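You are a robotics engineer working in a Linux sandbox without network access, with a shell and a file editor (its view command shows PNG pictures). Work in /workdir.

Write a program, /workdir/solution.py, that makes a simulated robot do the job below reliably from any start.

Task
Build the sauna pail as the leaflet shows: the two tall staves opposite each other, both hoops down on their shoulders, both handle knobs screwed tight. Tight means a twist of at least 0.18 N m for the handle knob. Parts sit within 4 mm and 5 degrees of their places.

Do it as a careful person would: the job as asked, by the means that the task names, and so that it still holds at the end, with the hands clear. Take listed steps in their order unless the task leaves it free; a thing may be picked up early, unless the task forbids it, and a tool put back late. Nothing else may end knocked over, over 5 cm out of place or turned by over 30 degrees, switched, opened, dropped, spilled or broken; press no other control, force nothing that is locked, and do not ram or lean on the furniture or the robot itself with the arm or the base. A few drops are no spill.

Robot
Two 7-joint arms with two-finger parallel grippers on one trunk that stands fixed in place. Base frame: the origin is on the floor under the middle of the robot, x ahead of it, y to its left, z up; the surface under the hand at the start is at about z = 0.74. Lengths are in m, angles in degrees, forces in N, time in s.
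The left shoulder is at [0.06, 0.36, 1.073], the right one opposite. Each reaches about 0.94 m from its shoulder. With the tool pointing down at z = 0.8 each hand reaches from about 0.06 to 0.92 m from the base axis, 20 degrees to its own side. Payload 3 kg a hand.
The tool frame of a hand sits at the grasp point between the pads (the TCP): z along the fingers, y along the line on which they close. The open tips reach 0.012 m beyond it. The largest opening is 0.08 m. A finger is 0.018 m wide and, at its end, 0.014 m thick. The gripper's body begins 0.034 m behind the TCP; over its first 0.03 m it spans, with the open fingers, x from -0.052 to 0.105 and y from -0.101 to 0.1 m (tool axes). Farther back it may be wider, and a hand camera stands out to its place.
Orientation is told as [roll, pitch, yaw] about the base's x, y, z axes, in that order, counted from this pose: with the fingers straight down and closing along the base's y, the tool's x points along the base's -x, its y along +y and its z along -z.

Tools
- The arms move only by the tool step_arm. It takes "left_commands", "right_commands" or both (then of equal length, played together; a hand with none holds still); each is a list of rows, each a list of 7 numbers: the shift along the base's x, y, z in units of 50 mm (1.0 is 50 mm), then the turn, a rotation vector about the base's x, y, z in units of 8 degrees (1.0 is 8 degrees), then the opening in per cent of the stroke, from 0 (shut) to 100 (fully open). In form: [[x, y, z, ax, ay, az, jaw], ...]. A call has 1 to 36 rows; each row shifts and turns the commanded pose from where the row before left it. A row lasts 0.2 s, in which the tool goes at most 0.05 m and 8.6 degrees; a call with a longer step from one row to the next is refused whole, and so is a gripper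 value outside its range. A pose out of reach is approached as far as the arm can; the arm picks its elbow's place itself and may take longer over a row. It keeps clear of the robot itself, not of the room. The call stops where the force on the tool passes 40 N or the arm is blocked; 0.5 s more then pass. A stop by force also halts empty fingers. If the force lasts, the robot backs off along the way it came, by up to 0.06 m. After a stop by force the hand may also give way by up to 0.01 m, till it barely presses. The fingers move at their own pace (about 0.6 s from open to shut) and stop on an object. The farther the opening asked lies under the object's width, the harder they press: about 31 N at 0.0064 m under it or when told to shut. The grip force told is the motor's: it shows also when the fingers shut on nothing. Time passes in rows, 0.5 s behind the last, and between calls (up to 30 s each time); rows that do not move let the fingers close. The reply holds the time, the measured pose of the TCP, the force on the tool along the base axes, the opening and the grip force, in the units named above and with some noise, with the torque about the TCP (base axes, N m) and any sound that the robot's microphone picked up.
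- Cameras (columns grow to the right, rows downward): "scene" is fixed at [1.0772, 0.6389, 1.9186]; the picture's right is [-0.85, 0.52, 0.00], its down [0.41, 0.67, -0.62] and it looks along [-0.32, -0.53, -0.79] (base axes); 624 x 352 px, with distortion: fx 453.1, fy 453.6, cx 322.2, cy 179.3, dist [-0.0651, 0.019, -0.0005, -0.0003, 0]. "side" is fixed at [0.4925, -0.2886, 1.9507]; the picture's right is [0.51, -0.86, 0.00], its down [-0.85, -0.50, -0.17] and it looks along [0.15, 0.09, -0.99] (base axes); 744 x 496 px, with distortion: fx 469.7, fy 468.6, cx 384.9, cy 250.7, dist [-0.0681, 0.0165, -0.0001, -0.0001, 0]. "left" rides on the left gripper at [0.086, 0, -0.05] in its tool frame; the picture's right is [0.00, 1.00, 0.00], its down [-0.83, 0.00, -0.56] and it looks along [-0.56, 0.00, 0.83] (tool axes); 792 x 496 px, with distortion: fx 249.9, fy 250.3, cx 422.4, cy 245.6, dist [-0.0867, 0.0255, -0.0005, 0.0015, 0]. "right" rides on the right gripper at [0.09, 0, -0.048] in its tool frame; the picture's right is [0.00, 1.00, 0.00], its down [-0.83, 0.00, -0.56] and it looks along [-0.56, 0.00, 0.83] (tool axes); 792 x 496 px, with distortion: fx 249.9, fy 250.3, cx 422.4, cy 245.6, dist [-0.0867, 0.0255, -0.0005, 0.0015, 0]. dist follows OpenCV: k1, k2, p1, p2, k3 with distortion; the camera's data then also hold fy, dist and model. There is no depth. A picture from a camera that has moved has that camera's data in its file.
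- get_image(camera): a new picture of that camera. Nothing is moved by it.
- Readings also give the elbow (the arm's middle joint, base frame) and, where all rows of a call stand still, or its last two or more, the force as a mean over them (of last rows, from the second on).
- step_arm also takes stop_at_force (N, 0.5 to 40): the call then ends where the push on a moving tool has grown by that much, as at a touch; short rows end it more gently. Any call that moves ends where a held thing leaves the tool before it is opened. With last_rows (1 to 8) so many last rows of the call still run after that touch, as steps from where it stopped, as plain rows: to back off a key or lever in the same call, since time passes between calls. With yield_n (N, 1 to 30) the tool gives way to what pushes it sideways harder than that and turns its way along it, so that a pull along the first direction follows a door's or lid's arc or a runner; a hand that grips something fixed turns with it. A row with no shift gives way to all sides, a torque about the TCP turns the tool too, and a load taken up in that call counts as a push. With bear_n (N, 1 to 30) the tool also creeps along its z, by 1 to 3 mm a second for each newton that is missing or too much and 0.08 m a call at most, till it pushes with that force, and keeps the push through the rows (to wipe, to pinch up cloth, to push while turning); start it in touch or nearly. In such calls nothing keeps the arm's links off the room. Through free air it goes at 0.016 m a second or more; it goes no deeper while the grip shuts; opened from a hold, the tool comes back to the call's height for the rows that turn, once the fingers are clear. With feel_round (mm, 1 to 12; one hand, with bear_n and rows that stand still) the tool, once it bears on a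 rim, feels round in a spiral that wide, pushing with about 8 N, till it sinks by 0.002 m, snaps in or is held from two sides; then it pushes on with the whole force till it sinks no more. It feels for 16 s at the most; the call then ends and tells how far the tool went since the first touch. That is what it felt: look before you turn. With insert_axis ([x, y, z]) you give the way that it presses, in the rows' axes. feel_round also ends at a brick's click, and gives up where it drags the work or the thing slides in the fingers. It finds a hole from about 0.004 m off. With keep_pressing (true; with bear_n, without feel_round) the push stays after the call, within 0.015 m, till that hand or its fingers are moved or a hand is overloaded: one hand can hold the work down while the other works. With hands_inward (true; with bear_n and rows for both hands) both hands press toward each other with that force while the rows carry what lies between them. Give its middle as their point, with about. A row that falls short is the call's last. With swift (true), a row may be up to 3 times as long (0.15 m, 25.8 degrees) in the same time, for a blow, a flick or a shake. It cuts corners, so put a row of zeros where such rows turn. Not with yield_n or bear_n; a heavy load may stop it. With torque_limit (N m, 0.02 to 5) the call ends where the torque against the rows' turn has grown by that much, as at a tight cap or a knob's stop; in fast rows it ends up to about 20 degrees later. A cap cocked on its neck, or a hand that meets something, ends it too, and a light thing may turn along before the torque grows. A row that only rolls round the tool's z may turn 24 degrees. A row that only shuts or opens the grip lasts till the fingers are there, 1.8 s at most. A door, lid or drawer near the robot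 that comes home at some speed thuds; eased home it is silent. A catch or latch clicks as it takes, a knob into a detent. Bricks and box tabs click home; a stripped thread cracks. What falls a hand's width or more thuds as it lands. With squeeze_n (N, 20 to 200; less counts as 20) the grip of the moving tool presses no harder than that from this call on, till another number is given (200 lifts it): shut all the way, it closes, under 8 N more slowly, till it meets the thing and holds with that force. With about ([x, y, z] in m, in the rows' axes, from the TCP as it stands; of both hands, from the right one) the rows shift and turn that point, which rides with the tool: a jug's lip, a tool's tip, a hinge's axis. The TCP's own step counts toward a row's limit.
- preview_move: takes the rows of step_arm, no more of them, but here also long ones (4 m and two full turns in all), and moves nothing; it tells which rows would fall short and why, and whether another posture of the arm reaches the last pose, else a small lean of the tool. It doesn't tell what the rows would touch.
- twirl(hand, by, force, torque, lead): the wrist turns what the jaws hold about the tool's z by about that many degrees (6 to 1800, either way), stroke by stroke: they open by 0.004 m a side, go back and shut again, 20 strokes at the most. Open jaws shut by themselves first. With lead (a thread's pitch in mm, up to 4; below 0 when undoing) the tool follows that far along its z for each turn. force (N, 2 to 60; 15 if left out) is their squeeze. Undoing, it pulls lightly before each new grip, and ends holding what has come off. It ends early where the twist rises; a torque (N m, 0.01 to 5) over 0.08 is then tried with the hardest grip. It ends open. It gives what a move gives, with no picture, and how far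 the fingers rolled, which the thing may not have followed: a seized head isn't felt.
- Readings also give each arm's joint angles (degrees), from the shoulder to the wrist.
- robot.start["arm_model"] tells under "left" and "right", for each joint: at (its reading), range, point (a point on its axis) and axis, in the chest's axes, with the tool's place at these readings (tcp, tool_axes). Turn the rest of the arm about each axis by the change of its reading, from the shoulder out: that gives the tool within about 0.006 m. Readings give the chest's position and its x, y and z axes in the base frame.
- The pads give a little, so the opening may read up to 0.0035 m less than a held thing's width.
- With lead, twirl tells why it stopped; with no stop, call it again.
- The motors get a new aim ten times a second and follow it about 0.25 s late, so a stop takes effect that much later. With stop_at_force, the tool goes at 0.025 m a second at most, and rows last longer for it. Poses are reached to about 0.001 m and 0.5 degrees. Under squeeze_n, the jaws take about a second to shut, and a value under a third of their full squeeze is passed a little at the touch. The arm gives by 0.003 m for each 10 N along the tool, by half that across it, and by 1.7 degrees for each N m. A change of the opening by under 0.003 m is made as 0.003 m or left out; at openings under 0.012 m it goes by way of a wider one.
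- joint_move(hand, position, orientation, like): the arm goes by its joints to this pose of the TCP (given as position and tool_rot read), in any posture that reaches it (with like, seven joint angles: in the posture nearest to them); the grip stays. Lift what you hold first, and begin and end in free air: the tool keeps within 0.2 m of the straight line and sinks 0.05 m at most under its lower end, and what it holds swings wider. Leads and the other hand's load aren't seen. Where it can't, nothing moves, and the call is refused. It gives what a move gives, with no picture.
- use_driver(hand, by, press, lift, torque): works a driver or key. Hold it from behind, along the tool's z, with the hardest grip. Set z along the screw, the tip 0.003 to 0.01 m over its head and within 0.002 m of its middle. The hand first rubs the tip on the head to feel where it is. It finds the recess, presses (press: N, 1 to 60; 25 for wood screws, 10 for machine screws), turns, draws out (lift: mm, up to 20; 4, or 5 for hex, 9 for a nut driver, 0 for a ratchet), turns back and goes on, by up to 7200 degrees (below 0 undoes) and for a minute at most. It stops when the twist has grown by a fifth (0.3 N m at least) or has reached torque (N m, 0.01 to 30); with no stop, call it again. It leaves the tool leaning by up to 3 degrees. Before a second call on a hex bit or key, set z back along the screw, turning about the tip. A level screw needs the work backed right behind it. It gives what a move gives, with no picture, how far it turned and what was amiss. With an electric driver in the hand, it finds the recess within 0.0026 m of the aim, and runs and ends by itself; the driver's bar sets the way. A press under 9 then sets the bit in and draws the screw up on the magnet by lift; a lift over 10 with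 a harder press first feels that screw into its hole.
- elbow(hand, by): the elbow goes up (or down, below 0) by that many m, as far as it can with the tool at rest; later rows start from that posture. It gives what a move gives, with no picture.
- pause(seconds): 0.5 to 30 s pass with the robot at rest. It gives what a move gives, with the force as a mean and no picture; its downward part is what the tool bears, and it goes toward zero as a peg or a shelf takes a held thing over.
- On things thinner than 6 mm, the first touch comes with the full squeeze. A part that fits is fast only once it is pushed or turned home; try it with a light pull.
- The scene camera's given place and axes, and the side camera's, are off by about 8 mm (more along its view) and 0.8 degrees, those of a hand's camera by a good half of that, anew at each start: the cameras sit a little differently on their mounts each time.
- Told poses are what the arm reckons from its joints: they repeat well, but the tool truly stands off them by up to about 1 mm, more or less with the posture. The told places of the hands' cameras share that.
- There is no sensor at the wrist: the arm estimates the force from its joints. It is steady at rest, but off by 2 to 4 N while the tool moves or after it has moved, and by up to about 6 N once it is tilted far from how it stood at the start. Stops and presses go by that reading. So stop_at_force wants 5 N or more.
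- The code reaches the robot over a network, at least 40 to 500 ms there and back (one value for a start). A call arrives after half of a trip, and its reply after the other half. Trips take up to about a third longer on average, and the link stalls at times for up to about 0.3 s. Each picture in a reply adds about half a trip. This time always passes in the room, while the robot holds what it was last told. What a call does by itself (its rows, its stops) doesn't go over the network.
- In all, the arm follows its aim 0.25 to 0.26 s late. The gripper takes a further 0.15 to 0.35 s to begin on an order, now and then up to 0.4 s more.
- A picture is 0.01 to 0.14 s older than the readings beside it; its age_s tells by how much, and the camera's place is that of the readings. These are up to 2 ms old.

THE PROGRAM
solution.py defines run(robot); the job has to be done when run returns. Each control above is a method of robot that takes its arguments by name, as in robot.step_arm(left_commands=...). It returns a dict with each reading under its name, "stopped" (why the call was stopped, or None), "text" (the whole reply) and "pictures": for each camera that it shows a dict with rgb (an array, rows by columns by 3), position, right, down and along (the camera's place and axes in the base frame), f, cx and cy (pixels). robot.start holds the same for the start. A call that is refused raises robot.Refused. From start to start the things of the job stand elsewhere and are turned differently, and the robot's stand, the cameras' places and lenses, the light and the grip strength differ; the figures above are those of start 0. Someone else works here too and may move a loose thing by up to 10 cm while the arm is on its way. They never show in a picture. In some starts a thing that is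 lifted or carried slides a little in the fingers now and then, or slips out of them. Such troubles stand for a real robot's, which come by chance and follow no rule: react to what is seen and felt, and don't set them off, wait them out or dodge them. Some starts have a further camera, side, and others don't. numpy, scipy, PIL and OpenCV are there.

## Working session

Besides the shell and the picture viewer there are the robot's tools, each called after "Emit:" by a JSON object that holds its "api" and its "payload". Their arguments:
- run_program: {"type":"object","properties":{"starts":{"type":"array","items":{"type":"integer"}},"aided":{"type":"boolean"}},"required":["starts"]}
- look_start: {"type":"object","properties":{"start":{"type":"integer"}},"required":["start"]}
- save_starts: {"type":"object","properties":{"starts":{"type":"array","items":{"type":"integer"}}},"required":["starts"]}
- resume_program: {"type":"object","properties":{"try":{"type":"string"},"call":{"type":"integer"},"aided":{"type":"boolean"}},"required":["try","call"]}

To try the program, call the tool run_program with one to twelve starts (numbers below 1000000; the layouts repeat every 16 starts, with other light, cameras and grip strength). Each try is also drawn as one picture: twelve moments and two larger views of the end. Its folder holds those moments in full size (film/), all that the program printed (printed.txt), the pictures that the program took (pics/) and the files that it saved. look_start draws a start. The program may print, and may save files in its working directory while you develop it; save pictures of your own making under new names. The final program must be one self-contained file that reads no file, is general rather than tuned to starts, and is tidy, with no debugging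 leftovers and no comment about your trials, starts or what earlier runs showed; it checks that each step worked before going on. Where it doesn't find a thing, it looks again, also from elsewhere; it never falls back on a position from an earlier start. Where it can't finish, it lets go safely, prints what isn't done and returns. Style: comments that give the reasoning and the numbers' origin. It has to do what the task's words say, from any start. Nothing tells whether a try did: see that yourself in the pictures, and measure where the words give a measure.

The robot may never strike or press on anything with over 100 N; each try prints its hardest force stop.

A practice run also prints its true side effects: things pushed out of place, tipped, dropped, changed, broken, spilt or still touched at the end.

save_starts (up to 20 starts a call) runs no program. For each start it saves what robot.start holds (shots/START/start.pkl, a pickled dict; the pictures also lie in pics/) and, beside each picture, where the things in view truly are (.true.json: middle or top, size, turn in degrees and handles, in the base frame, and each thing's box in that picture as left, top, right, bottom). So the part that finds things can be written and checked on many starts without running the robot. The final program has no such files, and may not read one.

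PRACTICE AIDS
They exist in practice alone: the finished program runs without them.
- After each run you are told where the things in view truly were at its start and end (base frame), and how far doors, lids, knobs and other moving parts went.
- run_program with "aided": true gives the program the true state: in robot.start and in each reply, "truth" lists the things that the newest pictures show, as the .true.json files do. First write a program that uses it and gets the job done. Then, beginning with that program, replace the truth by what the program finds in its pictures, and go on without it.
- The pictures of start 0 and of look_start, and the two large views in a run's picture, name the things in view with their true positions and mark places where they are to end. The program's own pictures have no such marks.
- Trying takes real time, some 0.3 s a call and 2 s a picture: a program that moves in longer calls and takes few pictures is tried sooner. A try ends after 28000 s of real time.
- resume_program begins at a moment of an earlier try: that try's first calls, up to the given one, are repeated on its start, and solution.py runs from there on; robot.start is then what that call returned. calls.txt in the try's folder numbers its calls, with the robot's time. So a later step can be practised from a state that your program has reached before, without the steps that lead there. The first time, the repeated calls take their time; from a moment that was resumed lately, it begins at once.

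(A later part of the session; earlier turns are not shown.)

```bash
cd /workdir; for s in 0 1 2 3 5 6 7 8 9 10 11 12; do echo "=== $s g=$(grep -o 'g=[0-9][0-9]\.[0-9]' runs/029_start$s/log.txt | head -1)"; grep -e TROUBLE -e SLID -e 'knob depth' -e 'knob twist' -e 'knob seen' -e 'sound' -e FAILED runs/029_start$s/log.txt | cut -c1-130 | uniq -c | head -14; done
```

```text
=== 0 g=g=31.3
      1   > follow short stave FAILED 0.44 n=39  in hand [-0. -0. -0.] [0. 0. 0.]
      1   > track pail FAILED 0.68 n=28 moved [0. 0. 0.] [-0.  0. -0.] -> pail [ 739.6 -178.2  740.2] yaw 33.6 tilt 0.1
      1   > follow wide hoop FAILED 0.00 n=0  in hand [-0.   0.7 -0.3] [-0.1 -0.3 -0. ]
      1   > track pail FAILED 0.67 n=10 moved [0. 0. 0.] [-0.  0. -0.] -> pail [ 740.9 -181.1  739.1] yaw 33.3 tilt 0.2
      1   > follow narrow hoop FAILED 0.00 n=0  in hand [ 0.8 -0.7 -0.4] [ 0.  -0.2  0. ]
      1   > follow liner ok 0.91 n=98 SLID in hand [ 5.2 -2.1 -1.3] [ 0.6  0.4 -0.2]
      1   > knob depth 2.8
      1   > knob seen 0.82 [-0.7 -0.9  0.7] [ 0.  -0.  -4.2]
      1   > knob twist 0.29
      1   > knob depth 3.2
      1   > track pail FAILED 0.43 n=220 moved [0. 0. 0.] [ 0. -0.  0.] -> pail [ 739.5 -178.2  739.9] yaw 33.9 tilt 0.1
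      1   > TROUBLE the pail is not where it was
      1   > knob seen 0.78 [-0.9 -0.5 -1.8] [ 0.  -0.  21.9]
      1   > knob twist 0.26
=== 1 g=g=37.8
      1   > track pail FAILED 0.69 n=32 moved [0. 0. 0.] [0. 0. 0.] -> pail [ 726.8 -208.3  740.6] yaw 41.1 tilt 0.1
      1   > track pail FAILED 0.66 n=46 moved [0. 0. 0.] [-0. -0. -0.] -> pail [ 726.  -206.3  738.6] yaw 39.4 tilt 0.1
      1   > follow wide hoop FAILED 0.00 n=0  in hand [ 0.4 -0.9 -0.5] [-0.  -0.4 -0. ]
      1   > follow wide hoop FAILED 0.00 n=0  in hand [ 0.2 -0.7 -0.1] [-0.2 -0.2 -0. ]
      1   > follow narrow hoop FAILED 0.00 n=0  in hand [ 0.3  0.7 -0.6] [ 0.2 -0.5 -0. ]
      3   > TROUBLE the knob is out of reach
=== 2 g=g=31.8
      1   > TROUBLE the short stave has slipped out
=== 3 g=g=32.2
      1   > TROUBLE the short stave has slipped out
=== 5 g=g=23.2
      1   > follow tall stave FAILED 0.34 n=78  in hand [ 0. -0.  0.] [0. 0. 0.]
      1   > follow tall stave FAILED 0.31 n=77  in hand [ 0. -0.  0.] [0. 0. 0.]
      1   > follow tall stave FAILED 0.28 n=77  in hand [ 0. -0.  0.] [0. 0. 0.]
      1   > follow tall stave ok 0.75 n=78 SLID in hand [-9.7 -0.3 18.9] [-0.4  7.7  1.3]
      1   > follow tall stave ok 0.84 n=84 SLID in hand [-25.4  -3.3  24.5] [-1.3 16.2  2.9]
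      3   > TROUBLE the tall stave is caught
=== 6 g=g=38.2
      1   > follow wide hoop FAILED 0.00 n=0  in hand [-0.1  0.9 -0.2] [ 0.4 -0.2  0. ]
      1   > track pail FAILED 0.31 n=3 moved [0. 0. 0.] [0. 0. 0.] -> pail [ 728.4 -188.9  739.3] yaw 21.9 tilt 0.2
      1   > follow wide hoop FAILED 0.00 n=0  in hand [-0.   0.8 -0.1] [ 0.1 -0.1  0. ]
      1   > follow narrow hoop FAILED 0.00 n=0  in hand [ 0.5  0.4 -0.3] [-0.1 -0.4  0. ]
      1   > track pail FAILED 0.65 n=109 moved [0. 0. 0.] [0. 0. 0.] -> pail [ 731.6 -187.5  741. ] yaw 22.3 tilt 0.1
      1   > track handle bar FAILED 0.01 n=148 moved [0. 0. 0.] [0. 0. 0.] -> handle bar [ 561.9 -218.6  740.5] yaw 87.4 tilt 0.0
      1   > TROUBLE the handle bar is not where it was
      1   > track handle bar FAILED 0.64 n=140 moved [0. 0. 0.] [ 0. -0.  0.] -> handle bar [ 556.3 -175.6  741.3] yaw 86.9 tilt 0.0
      1   > TROUBLE the handle bar is not where it was
      1   > knob depth 2.9
      1   > knob seen 0.91 [ 0.1  0.2 -0.2] [-0.  -0.  -0.9]
      1   > knob twist 0.31
      1   > knob depth 3.0
      1   > knob seen 0.91 [-0.8 -1.3  0.3] [ 0.  -0.   1.5]
=== 7 g=g=39.8
      1   > follow wide hoop FAILED 0.00 n=0  in hand [ 0.4  0.9 -0. ] [-0.  -0.6 -0. ]
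      1   > follow narrow hoop FAILED 0.00 n=0  in hand [ 0.7 -0.4 -0.2] [ 0.  -0.3 -0. ]
      1   > knob depth 0.1
      1   > knob seen 0.86 [-1.  -0.3  0.8] [-0.  -0.  46.8]
      1   > knob twist 0.30000000000000004
      1   > knob depth 3.1
      1   > knob seen 0.94 [-0.3  0.5 -0.4] [0.  0.  2.4]
      1   > knob twist 0.25
=== 8 g=g=32.6
      1   > follow wide hoop FAILED 0.00 n=0  in hand [-0.   1.  -0.1] [ 0.3 -0.   0.1]
      1   > follow narrow hoop FAILED 0.00 n=0  in hand [ 0.2 -0.5 -0.4] [-0.2 -0.3 -0. ]
      3   > TROUBLE the handle bar is out of reach
=== 9 g=g=35.8
      1   > track pail FAILED 0.02 n=305 moved [0. 0. 0.] [0. 0. 0.] -> pail [ 752.3 -201.1  740.5] yaw -9.2 tilt 0.1
      1   > TROUBLE the pail is not where it was
      1   > TROUBLE the short stave has slipped out
=== 10 g=g=42.7
      1   > follow wide hoop ok 0.96 n=14 SLID in hand [-1.3 -1.4 -1.5] [ 0.  -5.  -0.1]
      1   > TROUBLE the wide hoop is caught
      1   > follow wide hoop ok 0.99 n=48 SLID in hand [-0.2 -1.1 -0.6] [ 0.1  2.1 -0.3]
      1   > follow wide hoop ok 0.97 n=39 SLID in hand [-7.3 -2.3  1.1] [ 0.3 -5.9  0.3]
      1   > follow wide hoop ok 0.96 n=39 SLID in hand [ 1.3 -1.1 -2. ] [0.4 0.7 0.1]
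      1   > follow wide hoop FAILED 0.00 n=0  in hand [ 1.5 -1.1 -2.3] [0.2 0.6 0.1]
      1   > follow wide hoop ok 0.97 n=34 SLID in hand [-5.  -1.3 -0.5] [ 0.  -6.9 -0.3]
      1   > follow wide hoop FAILED 0.00 n=0  in hand [-5.  -1.3 -0.5] [ 0.  -6.9 -0.3]
      1   > track pail FAILED 1.00 n=2 moved [0. 0. 0.] [0. 0. 0.] -> pail [ 741.6 -216.5  738.3] yaw 16.5 tilt 0.3
      1   > follow wide hoop FAILED 0.64 n=4  in hand [-5.  -1.3 -0.5] [ 0.  -6.9 -0.3]
      1   > follow wide hoop FAILED 0.00 n=0  in hand [-5.  -1.3 -0.5] [ 0.  -6.9 -0.3]
      1   > follow wide hoop FAILED 0.24 n=6  in hand [-5.  -1.3 -0.5] [ 0.  -6.9 -0.3]
      1   > follow wide hoop FAILED 0.00 n=0  in hand [-5.  -1.3 -0.5] [ 0.  -6.9 -0.3]
      1   > track pail FAILED 0.00 n=0 moved [0. 0. 0.] [0. 0. 0.] -> pail [ 740.2 -212.   739.6] yaw 16.5 tilt 0.5
=== 11 g=g=32.0
      1   > follow short stave FAILED 0.64 n=38  in hand [-0. -0. -0.] [0. 0. 0.]
      1   > track pail FAILED 0.57 n=142 moved [0. 0. 0.] [0. 0. 0.] -> pail [ 721.9 -184.8  739.6] yaw 33.7 tilt 0.2
      1   > track pail FAILED 0.38 n=199 moved [0. 0. 0.] [0. 0. 0.] -> pail [ 722.7 -184.7  739. ] yaw 33.7 tilt 0.1
      1   > TROUBLE the pail is not where it was
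      1   > track pail FAILED 0.52 n=199 moved [0. 0. 0.] [-0. -0.  0.] -> pail [ 722.5 -185.1  739.6] yaw 33.8 tilt 0.2
      1   > TROUBLE the pail is not where it was
      1   > track pail FAILED 0.53 n=201 moved [0. 0. 0.] [0. 0. 0.] -> pail [ 722.8 -185.   739.7] yaw 33.8 tilt 0.2
      1   > TROUBLE the pail is not where it was
=== 12 g=g=20.6
      1   > follow wide hoop FAILED 0.00 n=0  in hand [ 0.1  0.9 -1.1] [-0.  -0.2  0. ]
      1   > follow narrow hoop FAILED 0.00 n=0  in hand [-0.  -1.1 -0.6] [-0. -0. -0.]
      3   > TROUBLE the handle bar is out of reach
```

```bash
cd /workdir; ls; ls dev dev/src; wc -l dev/src/*; cat dev/src/10_geometry.py dev/src/20_kit.py
```

```text
dev
pics
runs
shots
solution.py
start0
v
dev:
base.py
build.py
cal0.py
cal1.py
cal2.py
corrL0.npy
corrR0.npy
corrR0b.npy
debug.py
ed.py
geo.py
kin.py
lg.sh
lib.py
m1.py
m2.py
m3.py
m4.py
m5.py
m6.py
m7.py
m8.py
mock.py
ov.py
pfit.py
shapefit.py
shapefit2.py
show.py
src
src_v1
t1.py
t2.py
t3.py
t4.py
t5.py
t6.py
t7.py

dev/src:
10_geometry.py
20_kit.py
30_vision.py
40_arm.py
50_bench.py
60_job.py
90_run.py
  221 dev/src/10_geometry.py
   84 dev/src/20_kit.py
  256 dev/src/30_vision.py
  156 dev/src/40_arm.py
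  262 dev/src/50_bench.py
  448 dev/src/60_job.py
    4 dev/src/90_run.py
 1431 total
import itertools
from collections import namedtuple

import cv2
import numpy as np
from scipy.spatial import ConvexHull
from scipy.spatial.transform import Rotation

# ------------------------------------------------------------------ frames
# Poses are 4 x 4 matrices in the base frame, lengths in m, angles in degrees.

UP = np.array([0.0, 0.0, 1.0])
FINGERS_DOWN = np.diag([-1.0, 1.0, -1.0, 1.0])  # the tool's axes at zero roll, pitch and yaw


def frame(position=(0, 0, 0), yaw=0.0, pitch=0.0, roll=0.0):
    pose = np.eye(4)
    pose[:3, :3] = Rotation.from_euler("xyz", [roll, pitch, yaw], degrees=True).as_matrix()
    pose[:3, 3] = position
    return pose


def tool(position, yaw=0.0, lean=0.0, roll=0.0):
    """A tool pose. It leans about the closing line; below 0 the camera's side is the low one."""
    return frame(position, yaw, lean, roll) @ FINGERS_DOWN


def tool_angles(pose):
    """Yaw, lean and roll, as tool() takes them."""
    return Rotation.from_matrix((pose @ FINGERS_DOWN)[:3, :3]).as_euler("xyz", degrees=True)[::-1]


def inverse(pose):
    back = np.eye(4)
    back[:3, :3] = pose[:3, :3].T
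    back[:3, 3] = -pose[:3, :3].T @ pose[:3, 3]
    return back


def carry(pose, points):
    return np.asarray(points, float) @ pose[:3, :3].T + pose[:3, 3]


def shifted(pose, by):
    pose = pose.copy()
    pose[:3, 3] += by
    return pose


def placed(pose, position):
    return shifted(pose, position - pose[:3, 3])


def twist(step):
    """The pose of a small step: a shift in m, then a rotation vector in radians."""
    pose = np.eye(4)
    pose[:3, :3] = Rotation.from_rotvec(step[3:]).as_matrix()
    pose[:3, 3] = step[:3]
    return pose


def unit(vectors):
    return vectors / (np.linalg.norm(vectors, axis=-1, keepdims=True) + 1e-12)


def heading(angle):
    return np.array([np.cos(np.radians(angle)), np.sin(np.radians(angle)), 0.0])


def bearing(vector):
    return np.degrees(np.arctan2(vector[1], vector[0]))


def wrap(angle, period=360.0):
    return (angle + period / 2) % period - period / 2


def yaw_of(pose):
    return bearing(pose[:3, 0])


def tilt_of(pose):
    return np.degrees(np.arccos(np.clip(pose[2, 2], -1, 1)))


def apart(a, b):
    """Distance and angle between two poses."""
    turn = Rotation.from_matrix(a[:3, :3] @ b[:3, :3].T).magnitude()
    return np.linalg.norm(a[:3, 3] - b[:3, 3]), np.degrees(turn)


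# ------------------------------------------------------------------ solids
# One model of each thing serves both to find it in pictures and to keep clear of it.

def prism(outline, low, high):
    return [(x, y, z) for x, y in outline for z in (low, high)]


def box(xs, ys, zs):
    return list(itertools.product(xs, ys, zs))


def circle(radius, count=48, x=0.0, y=0.0):
    return [(x + radius * c, y + radius * s) for c, s, _ in map(heading, np.arange(count) * 360 / count)]


class Shape:
    """A union of convex solids, each given by its corners. Holes are (anticlockwise outline,
    height) on a face that looks up; only their rims are modelled."""

    def __init__(self, solids, holes=(), spacing=0.004):
        self.solids = [np.array(corners, float) for corners in solids]
        planes, edges = [], []
        for corners in self.solids:
            hull = ConvexHull(corners)
            _, first = np.unique(np.round(hull.equations, 5) + 0.0, axis=0, return_index=True)
            planes.append(hull.equations[first])
            for face, others in enumerate(hull.neighbors):
                for k, other in enumerate(others):
                    sides = hull.equations[[face, other], :3]
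                    if face < other and sides[0] @ sides[1] < 0.9999:
                        edges.append((*corners[np.delete(hull.simplices[face], k)], *sides, False))
        for outline, z in holes:
            rim = np.c_[outline, np.full(len(outline), z)]
            for a, b in zip(rim, np.roll(rim, -1, axis=0)):
                edges.append((a, b, UP, unit(np.cross(UP, b - a)), True))
        samples = []
        for a, b, one, two, hole in edges:
            count = max(1, round(np.linalg.norm(b - a) / spacing))
            samples += [np.r_[a + (b - a) * (k + 0.5) / count, unit(b - a), one, two, hole]
                        for k in range(count)]
        samples = np.array(samples)
        self.points, self.tangents, self.one, self.two = (samples[:, k:k + 3] for k in (0, 3, 6, 9))
        self.hole = samples[:, 12] > 0
        self.planes = np.vstack(planes).astype(np.float32)
        self.starts = np.cumsum([0] + [len(p) for p in planes[:-1]])
        self.corners = np.vstack(self.solids)
        self.low, self.high = self.corners.min(axis=0), self.corners.max(axis=0)
        self.box = np.array(box(*zip(self.low, self.high)))
        dense = np.vstack([self.corners, self.points])
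        self.skin = dense[np.unique(np.round(dense / 0.004), axis=0, return_index=True)[1]]

    def distance(self, points):
        """How far each point lies outside; a lower bound, and exact in front of a face."""
        beyond = points.astype(np.float32) @ self.planes[:, :3].T + self.planes[:, 3]
        return np.maximum.reduceat(beyond, self.starts, axis=1).min(axis=1)

    def nearest(self, points, within):
        points = points[((points > self.low - within) & (points < self.high + within)).all(axis=1)]
        return min(within, float(self.distance(points).min())) if len(points) else within

    def first_hit(self, origin, rays):
        """The multiple of each ray at which it meets the shape; infinite where it passes by."""
        hits = np.full(len(rays), np.inf)
        ends = (np.array([self.low, self.high]) - origin)[:, None] / np.where(rays == 0, 1e-9, rays)
        near = ends.min(axis=0).max(axis=1) <= ends.max(axis=0).min(axis=1)
        rate = (rays[near] @ self.planes[:, :3].T).astype(np.float32)
        rate[rate == 0] = 1e-9
        at = -(self.planes[:, :3] @ origin + self.planes[:, 3]).astype(np.float32) / rate
        enter = np.maximum.reduceat(np.where(rate < 0, at, -np.inf), self.starts, axis=1)
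        leave = np.minimum.reduceat(np.where(rate > 0, at, np.inf), self.starts, axis=1)
        hits[near] = np.where((enter < leave) & (enter > 0), enter, np.inf).min(axis=1)
        return hits


class Thing:
    """A shape at a pose. The pose counts from the parent, if it has one: the thing that it
    sits in or on, or the hand that holds it."""

    def __init__(self, name, shape, local=None, parent=None):
        self.name, self.shape, self.local, self.parent = name, shape, local, parent

    @property
    def pose(self):
        return self.local if self.parent is None else self.parent.pose @ self.local

    @pose.setter
    def pose(self, pose):
        local = pose.copy() if self.parent is None else inverse(self.parent.pose) @ pose
        local[:3, :3] = Rotation.from_matrix(local[:3, :3]).as_matrix()  # or rounding errors would build up
        self.local = local

    @property
    def position(self):
        return self.pose[:3, 3]

    def rest_on(self, parent):
        pose = self.pose
        self.parent = parent
        self.pose = pose

    def belongs_to(self, other):
        return self is other or self.parent is other


class Room:
    """Some things as they stand now, to try many poses against."""

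    def __init__(self, things):
        self.things = list(things)
        self.poses = [thing.pose for thing in self.things]
        boxes = np.array([carry(p, t.shape.box) for t, p in zip(self.things, self.poses)]).reshape(-1, 8, 3)
        self.low, self.high = boxes.min(axis=1), boxes.max(axis=1)

    def gaps(self, bodies, within=0.03):
        """For each thing, the free space to the nearest of the (shape, pose) pairs, up to `within`."""
        gaps = np.full(len(self.things), within)
        for shape, pose in bodies:
            corners = carry(pose, shape.corners)
            near = (self.low - within < corners.max(axis=0)) & (self.high + within > corners.min(axis=0))
            for k in np.flatnonzero(near.all(axis=1)):
                other, between = self.things[k].shape, inverse(self.poses[k]) @ pose
                gaps[k] = min(gaps[k], other.nearest(carry(between, shape.skin), within),
                              shape.nearest(carry(inverse(between), other.skin), within))
        return gaps

    def first_hit(self, origin, rays):
        hits = np.full(len(rays), np.inf)
        for thing, pose in zip(self.things, self.poses):
            hits = np.minimum(hits, thing.shape.first_hit(carry(inverse(pose), origin), rays @ pose[:3, :3]))
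        return hits


# ------------------------------------------------------------------ the kit
# The parts' own dimensions, measured on close pictures of them; good to about 0.5 mm.

TABLE = 0.74
BOTTOM_HEIGHT = 0.028
SLOT_RADIUS = 0.0795  # of the twelve slots, and so of the tenons, studs and the bar's holes
TENON = 0.020
SHOULDERS, STAVE_HEIGHT, NECK_HEIGHT, STUD_HEIGHT = (0.0305, 0.0905), 0.125, 0.195, 0.218  # above the tenon
RACK_HEIGHT, RACK_ROWS, RACK_PITCH = 0.027, 0.066, 0.053
LINER_RADIUS, LINER_HEIGHT = 0.071, 0.139
BAR_HEIGHT, KNOB_HEIGHT = 0.014, 0.020


def stave_shape(tall):
    """The origin is where the tenon meets the body; x points out of the pail."""

    def section(radius, z):
        # A twelfth of the ring, less 0.6 mm a side, flat on the inside.
        half = 15 - np.degrees(0.0006 / radius)
        arc = [radius * heading(a) + [-SLOT_RADIUS, 0, z] for a in np.linspace(-half, half, 5)]
        return arc + box([-0.0054], (-0.0194, 0.0194), [z])

    def step(radius, low, high, chamfer):
        return section(radius, low) + section(radius, high - 1.8 * chamfer) + section(radius - chamfer, high)

    tenon = box((-0.0046, 0.0046), (-0.0127, 0.0127), (0.001, 0.0034 - TENON)) + box((-0.003, 0.003), (-0.011, 0.011), [-TENON])
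    body = [step(0.0945, 0, SHOULDERS[0], 0.001), step(0.0902, 0.028, SHOULDERS[1], 0.001), step(0.0862, 0.088, STAVE_HEIGHT, 0.0032)]
    return Shape([tenon] + body + NECK.solids * tall)


def tube(radius, wall, height, count):
    outer, inner = circle(radius, count), circle(radius - wall, count)
    return [prism([outer[k - 1], outer[k], inner[k - 1], inner[k]], 0, height) for k in range(count)]


def hoop_shape(radius, height):
    """The two ears lie along x."""
    ears = [box((s * (radius - 0.001), s * (radius + 0.018)), (-0.0068, 0.0068), (0, height)) for s in (-1, 1)]
    return Shape(tube(radius, 0.002, height, 48) + ears, spacing=0.006)


def knob_shape():
    """Three pairs of lobes, one of them along x, on a brass collar."""
    solids = [prism(circle(0.009, 16), 0, 0.0065)]
    for axis in (0, 60, 120):
        solids.append([0.009 * heading(axis + end) + radius * heading(axis + end + a) + z * UP
                       for end in (0, 180) for a in range(-75, 76, 30)
                       for radius, z in ((0.0062, 0.0062), (0.0062, 0.0181), (0.0043, KNOB_HEIGHT))])
    return Shape(solids, [(circle(0.0034, 16), KNOB_HEIGHT)])


SLOTS = [frame(SLOT_RADIUS * heading(30 * k) + BOTTOM_HEIGHT * UP, 30 * k) for k in range(12)]
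RACK_SLOTS = [frame((row * RACK_ROWS, (k - 2.5) * RACK_PITCH, RACK_HEIGHT)) for row in (0.5, -0.5) for k in range(6)]
SLOT_OUTLINE = [(0.0049, -0.0134, 0), (0.0049, 0.0134, 0), (-0.0049, 0.0134, 0), (-0.0049, -0.0134, 0)]

NECK = Shape([box((-0.0054, 0.0046), (-0.0166, 0.0166), [0.119]) + box((-0.0054, 0.0046), (-0.0126, 0.0126), [NECK_HEIGHT]),
              prism(circle(0.003, 10), NECK_HEIGHT - 0.001, STUD_HEIGHT - 0.001) + prism(circle(0.0022, 10), NECK_HEIGHT, STUD_HEIGHT)])
SHORT, TALL = stave_shape(False), stave_shape(True)
BOTTOM = Shape([prism(circle(0.095, 72), 0, BOTTOM_HEIGHT)],
               [(carry(slot, SLOT_OUTLINE)[:, :2], BOTTOM_HEIGHT) for slot in SLOTS])
RACK = Shape([box((-0.0513, 0.0513), (-0.1588, 0.1588), (0, RACK_HEIGHT))],
             [(carry(slot, SLOT_OUTLINE)[:, :2], RACK_HEIGHT) for slot in RACK_SLOTS], spacing=0.006)
WIDE_HOOP, NARROW_HOOP = hoop_shape(0.093, 0.024), hoop_shape(0.089, 0.014)
LINER = Shape(tube(LINER_RADIUS, 0.003, LINER_HEIGHT, 36) + [prism(circle(0.069, 12), 0, 0.003)], spacing=0.008)
BAR = Shape([box((-0.097, 0.097), (-0.013, 0.013), (0, BAR_HEIGHT))],
            [(circle(0.0041, 16, x), BAR_HEIGHT) for x in (-SLOT_RADIUS, SLOT_RADIUS)])
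KNOB = knob_shape()

# The hand in its tool frame, after the robot's description and the hands' pictures of each other.
HAND = Shape([box((-0.020, 0.020), (-0.102, 0.102), [-0.035]) + box((-0.032, 0.032), (-0.102, 0.102), (-0.085, -0.1)),
              box((-0.053, -0.02), (-0.018, 0.018), (-0.047, -0.085)),  # plug
              box([0.025], (-0.008, 0.008), (-0.08, -0.1)) + box([0.085], (-0.008, 0.008), (-0.062, -0.082)),  # stalk
              [(x, y, z) for x, z in ((0.074, -0.062), (0.096, -0.044), (0.112, -0.066), (0.09, -0.085))
               for y in (-0.013, 0.013)],  # camera
              prism(circle(0.045, 12), -0.1, -0.155),  # flange
              prism(circle(0.03, 8, -0.048, -0.048) + circle(0.04, 8), -0.108, -0.14)], spacing=0.006)
# One finger, with its pad's face at y = 0.
FINGER = Shape([box((-0.009, 0.009), (0, 0.009), [0.0115]) + box((-0.009, 0.009), (0, 0.014), (0.004, -0.011)),
                box((-0.009, 0.009), (0.007, 0.015), [-0.002]) + box((-0.0105, 0.0105), (0.002, 0.028), [-0.036])])
# Round the wrist's centre: x points to the flange, or to the elbow; y is the axis of joint 6.
WRIST = Shape([box((-0.05, 0.135), (-0.055, 0.055), (-0.056, 0.082))], spacing=0.02)
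FOREARM = Shape([box((-0.055, 0.38), (-0.06, 0.13), (-0.055, 0.055))], spacing=0.02)
```

```bash
cd /workdir; cat dev/src/30_vision.py
```

```text
# ------------------------------------------------------------------ vision
# Things are found roughly by their colour against the blue table, then exactly by laying their
# model's outline on the edges in the pictures.

class View:
    """One picture of a hand's camera."""

    def __init__(self, picture, arm):
        self.arm, self.lens = arm, picture
        self.told, self.tool = camera_pose(picture), arm.pose
        self.hand = [Thing("hand", shape, pose) for shape, pose in arm.hand_bodies(arm.pose, arm.width)]
        self.rgb = cv2.GaussianBlur(picture["rgb"].astype(np.float32), (0, 0), 0.7)
        self.carved = None

    @property
    def pose(self):
        return self.told @ self.arm.mount

    def project(self, points):
        """Pixels (column, row) of points in the base frame, by OpenCV's lens model."""
        local = carry(inverse(self.pose), points)
        x, y = np.moveaxis(np.clip(local[..., :2] / np.maximum(local[..., 2:], 1e-3), -3, 3), -1, 0)
        k1, k2, p1, p2, k3 = self.lens["dist"]
        r2 = x * x + y * y
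        gain = 1 + r2 * (k1 + r2 * (k2 + r2 * k3))
        return np.stack([self.lens["f"] * (x * gain + 2 * p1 * x * y + p2 * (r2 + 2 * x * x)) + self.lens["cx"],
                         self.lens["fy"] * (y * gain + 2 * p2 * x * y + p1 * (r2 + 2 * y * y)) + self.lens["cy"]], -1)

    def shows(self, points):
        """Which points are in the picture, short of its border and of the gripper's body, which
        fills the last tenth of the rows."""
        pixels = self.project(points)
        rows, columns = self.rgb.shape[:2]
        ahead = carry(inverse(self.pose), points)[..., 2] > 0.02
        return ahead & (pixels > 6).all(axis=-1) & (pixels < (columns - 6, rows - 6)).all(axis=-1)

    def outline(self, group, things):
        """The visible samples of the group's outlines and hole rims: point, tangent, outward
        direction, what lies beyond (TABLE_BEYOND...), and which of the things it belongs to."""
        eye, found = self.pose[:3, 3], []
        room = Room([Thing(t.name, t.shape, self.tool @ t.local) if t.parent is self.arm else t for t in things] + self.hand)
        for index, thing in enumerate(group):
            shape, pose = thing.shape, thing.pose
            rays = shape.points - carry(inverse(pose), eye)
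            front = [(rays * side).sum(axis=1) < 0 for side in (shape.one, shape.two)]
            keep = np.where(shape.hole, front[0], front[0] != front[1])
            outward = unit(np.cross(shape.tangents, rays))
            outward *= np.sign((outward * (shape.one + shape.two)).sum(axis=1))[:, None]
            outward[shape.hole] = shape.two[shape.hole]
            turn = pose[:3, :3].T
            found.append(np.c_[carry(pose, shape.points), shape.tangents @ turn, outward @ turn,
                               shape.hole, np.full(len(keep), index)][keep])
        found = np.vstack(found)
        found = found[self.shows(found[:, :3])]
        points, tangents, outward, hole = found[:, :3], found[:, 3:6], found[:, 6:9], found[:, 9] > 0
        # A ray just past the edge tells both whether the edge is hidden and what it stands against.
        rays = points + 0.0006 * outward - eye
        beyond = (room.first_hit(eye, rays) - 1) * np.linalg.norm(rays, axis=1)
        owner = found[:, 10].astype(int)
        plain = np.array([LIGHT_BEYOND if thing.shape is LINER else TABLE_BEYOND for thing in group])[owner]
        landing = eye[:2] + rays[:, :2] * (TABLE - eye[2]) / np.minimum(rays[:, 2:], -1e-6)
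        free = np.isinf(beyond) & ((landing > GRID[0, 0]) & (landing < GRID[-1, -1])).all(axis=1)
        kind = np.where(hole, HOLE_BEYOND, np.where(free, plain, THING_BEYOND))
        seen = beyond > np.where(hole, -0.001, 0.006)
        return points[seen], tangents[seen], outward[seen], kind[seen], owner[seen]

    def edges(self, points, tangents, outward, kind, reach):
        """Seeks the edge within `reach` across each sample. Gives how far off it lies (px), how
        the sample's pixel follows its point (px per m), and the edge's contrast."""
        pixels = self.project(points)
        along = unit(self.project(points + 1e-4 * tangents) - pixels)
        across = np.c_[-along[:, 1], along[:, 0]]
        slope = np.stack([((self.project(points + step) - pixels) * across).sum(axis=1)
                          for step in 1e-4 * np.eye(3)], axis=1) / 1e-4
        sense = np.sign((slope * outward).sum(axis=1))[:, None]
        across, slope = across * sense, slope * sense
        step = np.maximum(np.linalg.norm(slope, axis=1) * reach, 2.0) / 10
        offsets = step[:, None] * np.arange(-11, 12)
        half = np.maximum(step, 1.0)[:, None]
        inner, outer = (sample(self.rgb, pixels[:, None] + (offsets + s * half)[..., None] * across[:, None])
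                        for s in (-1, 1))
        change = outer - inner
        # From wood to the table the colour turns bluer, which it doesn't to a shaded face.
        # A hole is simply darker, and whatever lies round the black liner is lighter or bluer.
        light = np.linalg.norm(inner[..., ::2], axis=2).mean(axis=1, keepdims=True) + 10
        bluer = (outer[..., 2] * inner[..., 0] - inner[..., 2] * outer[..., 0]) / light + 0.1 * change[..., 2]
        contrast = np.choose(kind[:, None], [bluer, -0.5 * change[..., 0], 0.3 * np.linalg.norm(change, axis=2),
                                             change.mean(axis=2) + np.abs(change[..., 2] - change[..., 0])])
        middle = contrast[:, 1:-1]
        peaks = (middle >= contrast[:, :-2]) & (middle > contrast[:, 2:])
        best = np.argmax(peaks * middle * np.exp(-0.005 * np.arange(-10, 11) ** 2), axis=1)
        each = np.arange(len(best))
        a, b, c = (contrast[each, best + k] for k in range(3))
        off = step * (best - 10 + np.clip(0.5 * (a - c) / np.minimum(a - 2 * b + c, -1e-6), -0.5, 0.5))
        return off, slope, b * peaks[each, best]

    def materials(self):
        """Per pixel, from 0 to 1: not the table (or hidden by the hand), wood or copper, black."""
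        if self.carved is None:
            # The table is the bluest thing at its height; its colour takes out the camera's cast.
            spots = np.dstack([GRID, np.full(GRID.shape[:2], TABLE)])[::8, ::8]
            red, _, blue = sample(self.rgb, self.project(spots))[self.shows(spots)].T + 5
            ratio = np.percentile(blue / red, 80)
            light = np.median(blue[blue / red > 0.95 * ratio])
            red, blue = self.rgb[..., 0] * ratio / 1.36, self.rgb[..., 2]
            hue = (blue - red) / (blue + red + 20)  # 0.14 on the table, 0 on grey, under -0.15 on wood
            warm, dark = np.clip((-0.06 - hue) / 0.1, 0, 1), np.clip((0.55 - blue / light) / 0.15, 0, 1)
            solid, black = np.maximum(np.clip((0.08 - hue) / 0.05, 0, 1), dark), dark * (1 - warm)
            self.carved = cv2.dilate(np.dstack([solid, warm, black]).astype(np.float32), np.ones((3, 3)))
            for part in self.hand:
                corners = carry(part.pose, part.shape.skin)
                corners = self.project(corners[self.shows(corners)]).astype(np.int32)
                if len(corners):
                    hull = cv2.convexHull(corners)
                    cv2.fillConvexPoly(self.carved, hull, (1, 0, 0))
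                    cv2.polylines(self.carved, [hull], True, (1, 0, 0), 15)
        return self.carved


TABLE_BEYOND, HOLE_BEYOND, THING_BEYOND, LIGHT_BEYOND = range(4)
WARM, BLACK = 1, 2
FAINT = 5.0  # grey levels; the cameras' grain stays under this


def camera_pose(picture):
    pose = frame(picture["position"])
    pose[:3, :3] = Rotation.from_matrix(np.array([picture[k] for k in ("right", "down", "along")]).T).as_matrix()
    return pose


def sample(image, pixels, outside=0):
    pixels = pixels.astype(np.float32)
    return cv2.remap(image, pixels[..., 0], pixels[..., 1], cv2.INTER_LINEAR, borderValue=outside)


def spread(shift, turn):
    """How far a pose may be off, as one standard deviation: three shifts in mm, three turns in degrees."""
    return np.r_[np.array(shift) / 1000, np.radians(turn)]


STANDING = spread((10, 10, 0.5), (0.1, 0.1, 10))
MOUNT = spread((8, 8, 8), (0.5, 0.5, 0.5))  # after the robot's description


def fit(thing, views, things, freedom=STANDING, reach=0.004, pivot=None, calibrate=False):
    """Moves the thing, with what rests on it, till its outline lies on the pictures' edges. It turns
    about the pivot (else its own origin). With `calibrate` the camera's mount is fitted too."""
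    group = [t for t in things if t.belongs_to(thing)]
    pivot = thing.pose if pivot is None else pivot
    scale = np.r_[freedom, MOUNT if calibrate else []]
    total = np.zeros(len(scale))

    def levers(points, slope, about):
        return np.c_[slope @ about[:3, :3], np.cross(points - about[:3, 3], slope) @ about[:3, :3]]

    for now in np.geomspace(reach, 0.001, 3 + int(reach / 0.002)):
        rows, offs, weights, widths = [], [], [], []
        for view in views:
            points, tangents, outward, kind, _ = view.outline(group, things)
            if len(points):
                off, slope, contrast = view.edges(points, tangents, outward, kind, now)
                rows.append(np.c_[levers(points, slope, pivot), -levers(points, slope, view.pose)][:, :len(scale)])
                offs.append(off)
                weights.append(np.clip(contrast / FAINT - 1, 0, 1) * np.where(kind == THING_BEYOND, 0.4, 1))
                widths.append(np.maximum(0.5, np.linalg.norm(slope, axis=1) * now / 4))
        if not rows:
            return
        rows, offs, weights, widths = (np.concatenate(a) for a in (rows, offs, weights, widths))
        rows = rows * scale
        # Neighbouring samples share their errors: all count as no more than 80 independent ones.
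        weights = weights * min(1, 80 * len(views) / (weights.sum() + 1e-9))
        step = np.zeros(len(scale))
        for _ in range(12):
            weighted = rows.T * (weights / (widths ** 2 + (offs - rows @ step) ** 2))  # Cauchy's weights
            step = np.linalg.solve(weighted @ rows + np.eye(len(scale)), weighted @ offs - total)
        total += step
        step = step * scale
        thing.pose = pivot @ twist(step[:6]) @ inverse(pivot) @ thing.pose
        pivot = pivot @ twist(step[:6])
        if calibrate:
            views[0].arm.mount = views[0].arm.mount @ twist(step[6:])


def match(group, views, things):
    """The share of the group's visible outline that has an edge on it, and the number of samples.
    Edges against other things count less, as they may be faint, or be the other thing's."""
    good = count = 0
    for view in views:
        points, tangents, outward, kind, _ = view.outline(group, things)
        if len(points):
            off, slope, contrast = view.edges(points, tangents, outward, kind, 0.002)
            weights = np.where(kind == THING_BEYOND, 0.25, 1)
            near = np.abs(off) < np.maximum(1.5, 0.0012 * np.linalg.norm(slope, axis=1))
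            good += weights @ (near & (contrast > 1.5 * FAINT))
            count += weights.sum()
    return good / max(count, 1), count


CELL = 0.002
GRID = np.stack(np.meshgrid(np.arange(0.35, 1.1, CELL), np.arange(-0.85, 0.55, CELL), indexing="ij"), axis=-1)


def filled(views, points, material):
    """For each point, how surely no picture shows the table through it, and how surely it is then
    filled by that material."""
    solid, like = 1.0, 0.0
    for view in views:
        values = sample(view.materials(), np.where(view.shows(points)[..., None], view.project(points), -9), (1, 0, 0))
        solid, like = np.minimum(solid, values[..., 0]), np.maximum(like, values[..., material])
    return solid, solid * like


def candidates(group, views, material, yaws, others, count=4):
    """The likeliest poses of a group on the table, as it would stand if turned by one of the yaws
    and shifted. Two level cuts through it are matched against what the pictures leave filled."""
    origin = group[0].position * (1, 1, 0)
    corners = np.vstack([carry(t.pose, t.shape.corners) for t in group]) - origin
    size = int(np.linalg.norm(corners[:, :2], axis=1).max() / CELL) + 9
    patch = CELL * (np.moveaxis(np.indices((2 * size + 1,) * 2), 0, -1) - size)
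    shadow = np.zeros(patch.shape[:2], np.uint8)
    for thing in group:
        for solid in thing.shape.solids:
            cells = np.round((carry(thing.pose, solid) - origin)[:, 1::-1] / CELL + size).astype(np.int32)
            cv2.fillConvexPoly(shadow, cv2.convexHull(cells), 1)
    away = cv2.distanceTransform(1 - shadow, cv2.DIST_L2, 3) * CELL
    ring = (away > 0.004) & (away < 0.014)
    scores, pairs = 0, []
    for share in (0.3, 0.9):
        z = TABLE + share * (corners[:, 2].max() - TABLE)
        points = np.dstack([GRID, np.full(GRID.shape[:2], z)])
        cut = inside(group, np.dstack([patch, np.full(patch.shape[:2], z)]) + origin, 0.0012)
        solid, like = filled(views, points, material) * ~inside(others, points, 0.003)
        pairs += [(like, cut / cut.sum()), (solid, ring / -ring.sum())]
    for seen, template in pairs:
        turned = (cv2.warpAffine(template, cv2.getRotationMatrix2D((size, size), yaw, 1), template.shape) for yaw in yaws)
        scores = scores + np.array([cv2.filter2D(seen.astype(np.float32), -1, t) for t in turned])
    best, poses = scores.max(axis=0), []
    for _ in range(count):
        cell = np.unravel_index(best.argmax(), best.shape)
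        if best[cell] < 0.2:  # a perfect match makes 2
            break
        poses.append(frame((*GRID[cell], 0), yaws[scores[:, cell[0], cell[1]].argmax()]) @ shifted(group[0].pose, -origin))
        best[np.linalg.norm(GRID - GRID[cell], axis=2) < 0.025] = 0
    return poses


def inside(things, points, margin):
    flat, found = points.reshape(-1, 3), np.zeros(points[..., 0].size, bool)
    for thing in things:
        local = carry(inverse(thing.pose), flat)
        near = ((local > thing.shape.low - margin) & (local < thing.shape.high + margin)).all(axis=1)
        if near.any():
            found[near] |= thing.shape.distance(local[near]) < margin
    return found.reshape(points.shape[:-1])
```

```bash
cd /workdir; cat dev/src/40_arm.py
```

```text
# ------------------------------------------------------------------ the arms

class Trouble(Exception):
    """A step did not go as it should."""


Posture = namedtuple("Posture", "last_joint swivel stretch elbow bodies")
# Lengths of a row, which lasts 0.2 s. The arm stops 0.25 s late and gives 3 mm for each 10 N,
# so at the NEAR pace even a rigid thing met by surprise takes less than 100 N.
FREE, NEAR, FINE = 0.04, 0.014, 0.005
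ROW_TURN = 8.0
STROKE = 0.08


class Arm:
    def __init__(self, robot, name):
        self.robot, self.name = robot, name
        self.held = self.grip = None
        self.grasp = None  # the held thing's pose in the tool frame, as it was taken or as it last slid
        self.opening = STROKE
        self.calibrated = False
        self.mount = np.eye(4)  # how the camera truly sits, counted from its told place
        self.read(robot.start)
        self.camera = inverse(self.pose) @ camera_pose(robot.start["pictures"][name])

        model = robot.start["arm_model"][name]
        chest = frame(robot.start["chest position"])
        chest[:3, :3] = np.transpose(robot.start["chest axes"])
        points, axes = np.array(model["point"]), np.array(model["axis"])
        tool_axes = np.array(model["tool_axes"])
        shoulder, elbow, wrist = points[[0, 3, 4]]
        self.shoulder = carry(chest, shoulder)
        self.upper_arm, self.forearm = np.linalg.norm(elbow - shoulder), np.linalg.norm(wrist - elbow)
        self.crook = np.arccos(abs(axes[4] @ unit(elbow - wrist)))  # the elbow lies off the forearm's axis
        # Where the wrist's centre lies in the tool frame, for each value of the last joint.
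        self.sense = np.sign(axes[6] @ tool_axes[2])
        self.last_joint = np.arange(model["range"][6][0] + 5, model["range"][6][1] - 4, 2.0)
        turns = np.outer(-self.sense * (self.last_joint - model["at"][6]), UP)
        self.wrists = Rotation.from_rotvec(turns, degrees=True).apply(tool_axes @ (wrist - model["tcp"]))

    def read(self, reply):
        roll, pitch, yaw = reply[self.name + "_tool_rot"]
        self.pose = tool(reply[self.name + "_position"], yaw, pitch, roll)
        self.width = reply[self.name + "_gripper_width"]
        self.twist = reply[self.name + "_moment"][2]
        self.joints = reply[self.name + "_joint angles"]
        self.elbow = np.array(reply[self.name + "_elbow"])
        return reply

    @property
    def position(self):
        return self.pose[:3, 3]

    def posture(self, pose, last_joint=None):
        """How the arm would stand for this tool pose with the elbow as high as it can be, or None.
        Where either end of the last joint's range would do, it keeps to the one nearer the given value."""
        back = -pose[:3, 2]
        wrist = carry(pose, self.wrists)
        inward = unit((self.wrists * (1, 1, 0)) @ pose[:3, :3].T)
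        stretch = np.linalg.norm(self.shoulder - wrist, axis=1)
        home = unit(self.shoulder - wrist)
        corner = np.arccos(np.clip((stretch ** 2 + self.forearm ** 2 - self.upper_arm ** 2)
                                   / (2 * stretch * self.forearm), -1, 1))
        # The forearm's axis lies on a cone round the line to the shoulder, and square to joint 6.
        a, b = (home * inward).sum(axis=1), home @ back
        meet = np.cos(corner + self.crook) / np.hypot(a, b)
        rise = np.arctan2(b, a) + np.arccos(np.clip(meet, -1, 1))
        axis = np.cos(rise)[:, None] * inward + np.sin(rise)[:, None] * back
        bulge, top = (unit(v - (v * home).sum(axis=1)[:, None] * home) for v in (axis, UP))
        swivel = np.degrees(np.arccos(np.clip((bulge * top).sum(axis=1), -1, 1)))
        # 7 mm short of the straight arm; joint 6 ends at a rise of -89 and 123 degrees.
        valid = (stretch < self.upper_arm + self.forearm - 0.007) & (meet < 0.995) & (rise > -1.4) & (rise < 2.0)
        valid &= swivel < 60
        if not valid.any():
            return None
        detour = 0 if last_joint is None else 0.2 * np.abs(self.last_joint - last_joint)
        k = np.argmin(np.where(valid, swivel + detour, np.inf))
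        hinge = np.cross(back, -inward[k])
        links = []
        for shape, x in ((WRIST, -inward[k]), (FOREARM, axis[k])):
            link = frame(wrist[k])
            link[:3, :3] = np.array([x, hinge, np.cross(x, hinge)]).T
            links.append((shape, link))
        elbow = wrist[k] + self.forearm * (np.cos(corner[k]) * home[k] + np.sin(corner[k]) * bulge[k])
        return Posture(self.last_joint[k], swivel[k], stretch[k], elbow, links)

    @staticmethod
    def hand_bodies(pose, opening):
        return [(HAND, pose)] + [(FINGER, pose @ frame(yaw=side) @ frame((0, opening / 2, 0))) for side in (0, 180)]

    def line(self, start, end, last_joint, pace, turn=ROW_TURN):
        """Poses along a straight line, turning the way round that the last joint has room for."""
        first, change = tool_angles(start), wrap(tool_angles(end) - tool_angles(start))
        posture = self.posture(end, last_joint)
        if posture is not None:
            change[0] += 360 * round((self.sense * (last_joint - posture.last_joint) - change[0]) / 360)
        shift = end[:3, 3] - start[:3, 3]
        count = int(max(np.linalg.norm(shift) / pace, np.linalg.norm(change) / turn)) + 1
        # It sets off and arrives gently, since the arm lags behind its aim and would cut corners.
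        steps = np.array([0.3, 0.7] + [1] * max(0, count - 2) + [0.7, 0.3] if count > 1 else [0.5, 0.5])
        poses = [tool(start[:3, 3] + shift * s, *(first + change * s)) for s in np.cumsum(steps) / steps.sum()]
        return poses, last_joint if posture is None else posture.last_joint

    def rows(self, legs):
        """Rows for step_arm through (pose, pace) pairs."""
        rows, pose, last_joint = [], self.pose, self.joints[6]
        jaw = 100 * self.opening / STROKE
        for end, pace in legs:
            if np.allclose(end, pose, atol=1e-4):
                continue
            poses, last_joint = self.line(pose, end, last_joint, pace)
            for after in poses:
                turn = Rotation.from_matrix(after[:3, :3] @ pose[:3, :3].T).as_rotvec(degrees=True)
                rows.append([*map(float, (after[:3, 3] - pose[:3, 3]) / 0.05), *map(float, turn / 8), jaw])
                pose = after
        return rows

    def step(self, rows, **options):
        """Plays the rows and tells why they stopped short, if they did."""
        for k in range(0, len(rows), 36):
            reply = self.read(self.robot.step_arm(**{self.name + "_commands": rows[k:k + 36]}, **options))
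            if self.held is not None and (self.dropped or "left the tool" in str(reply["stopped"])):
                raise Trouble(f"the {self.held.name} has slipped out")
            if reply["stopped"]:
                return reply["stopped"]
        return None

    def still(self, count):
        return [[0] * 6 + [100 * self.opening / STROKE]] * count

    def go(self, *legs, rest=0):
        """A move through free air."""
        stopped = self.step(self.rows(legs) + self.still(rest))
        if stopped:
            raise Trouble(f"the {self.name} arm was stopped: {stopped}")
        if apart(self.pose, legs[-1][0])[0] > 0.008:
            raise Trouble(f"the {self.name} arm fell short")

    def touch(self, *poses, force=8):
        """A slow move that ends early on contact: as a rule at twice the force reading's error."""
        self.step(self.rows([(pose, FINE) for pose in poses]), stop_at_force=force)

    @property
    def dropped(self):
        return self.held is not None and self.width < 0.4 * self.grip.width

    def set_opening(self, opening):
        self.opening = opening
        self.step(self.still(2))

    def look(self):
        picture = self.robot.get_image(camera=self.name)["pictures"][self.name]
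        self.pose = camera_pose(picture) @ inverse(self.camera)  # the newest reading of the tool
        return View(picture, self)
```

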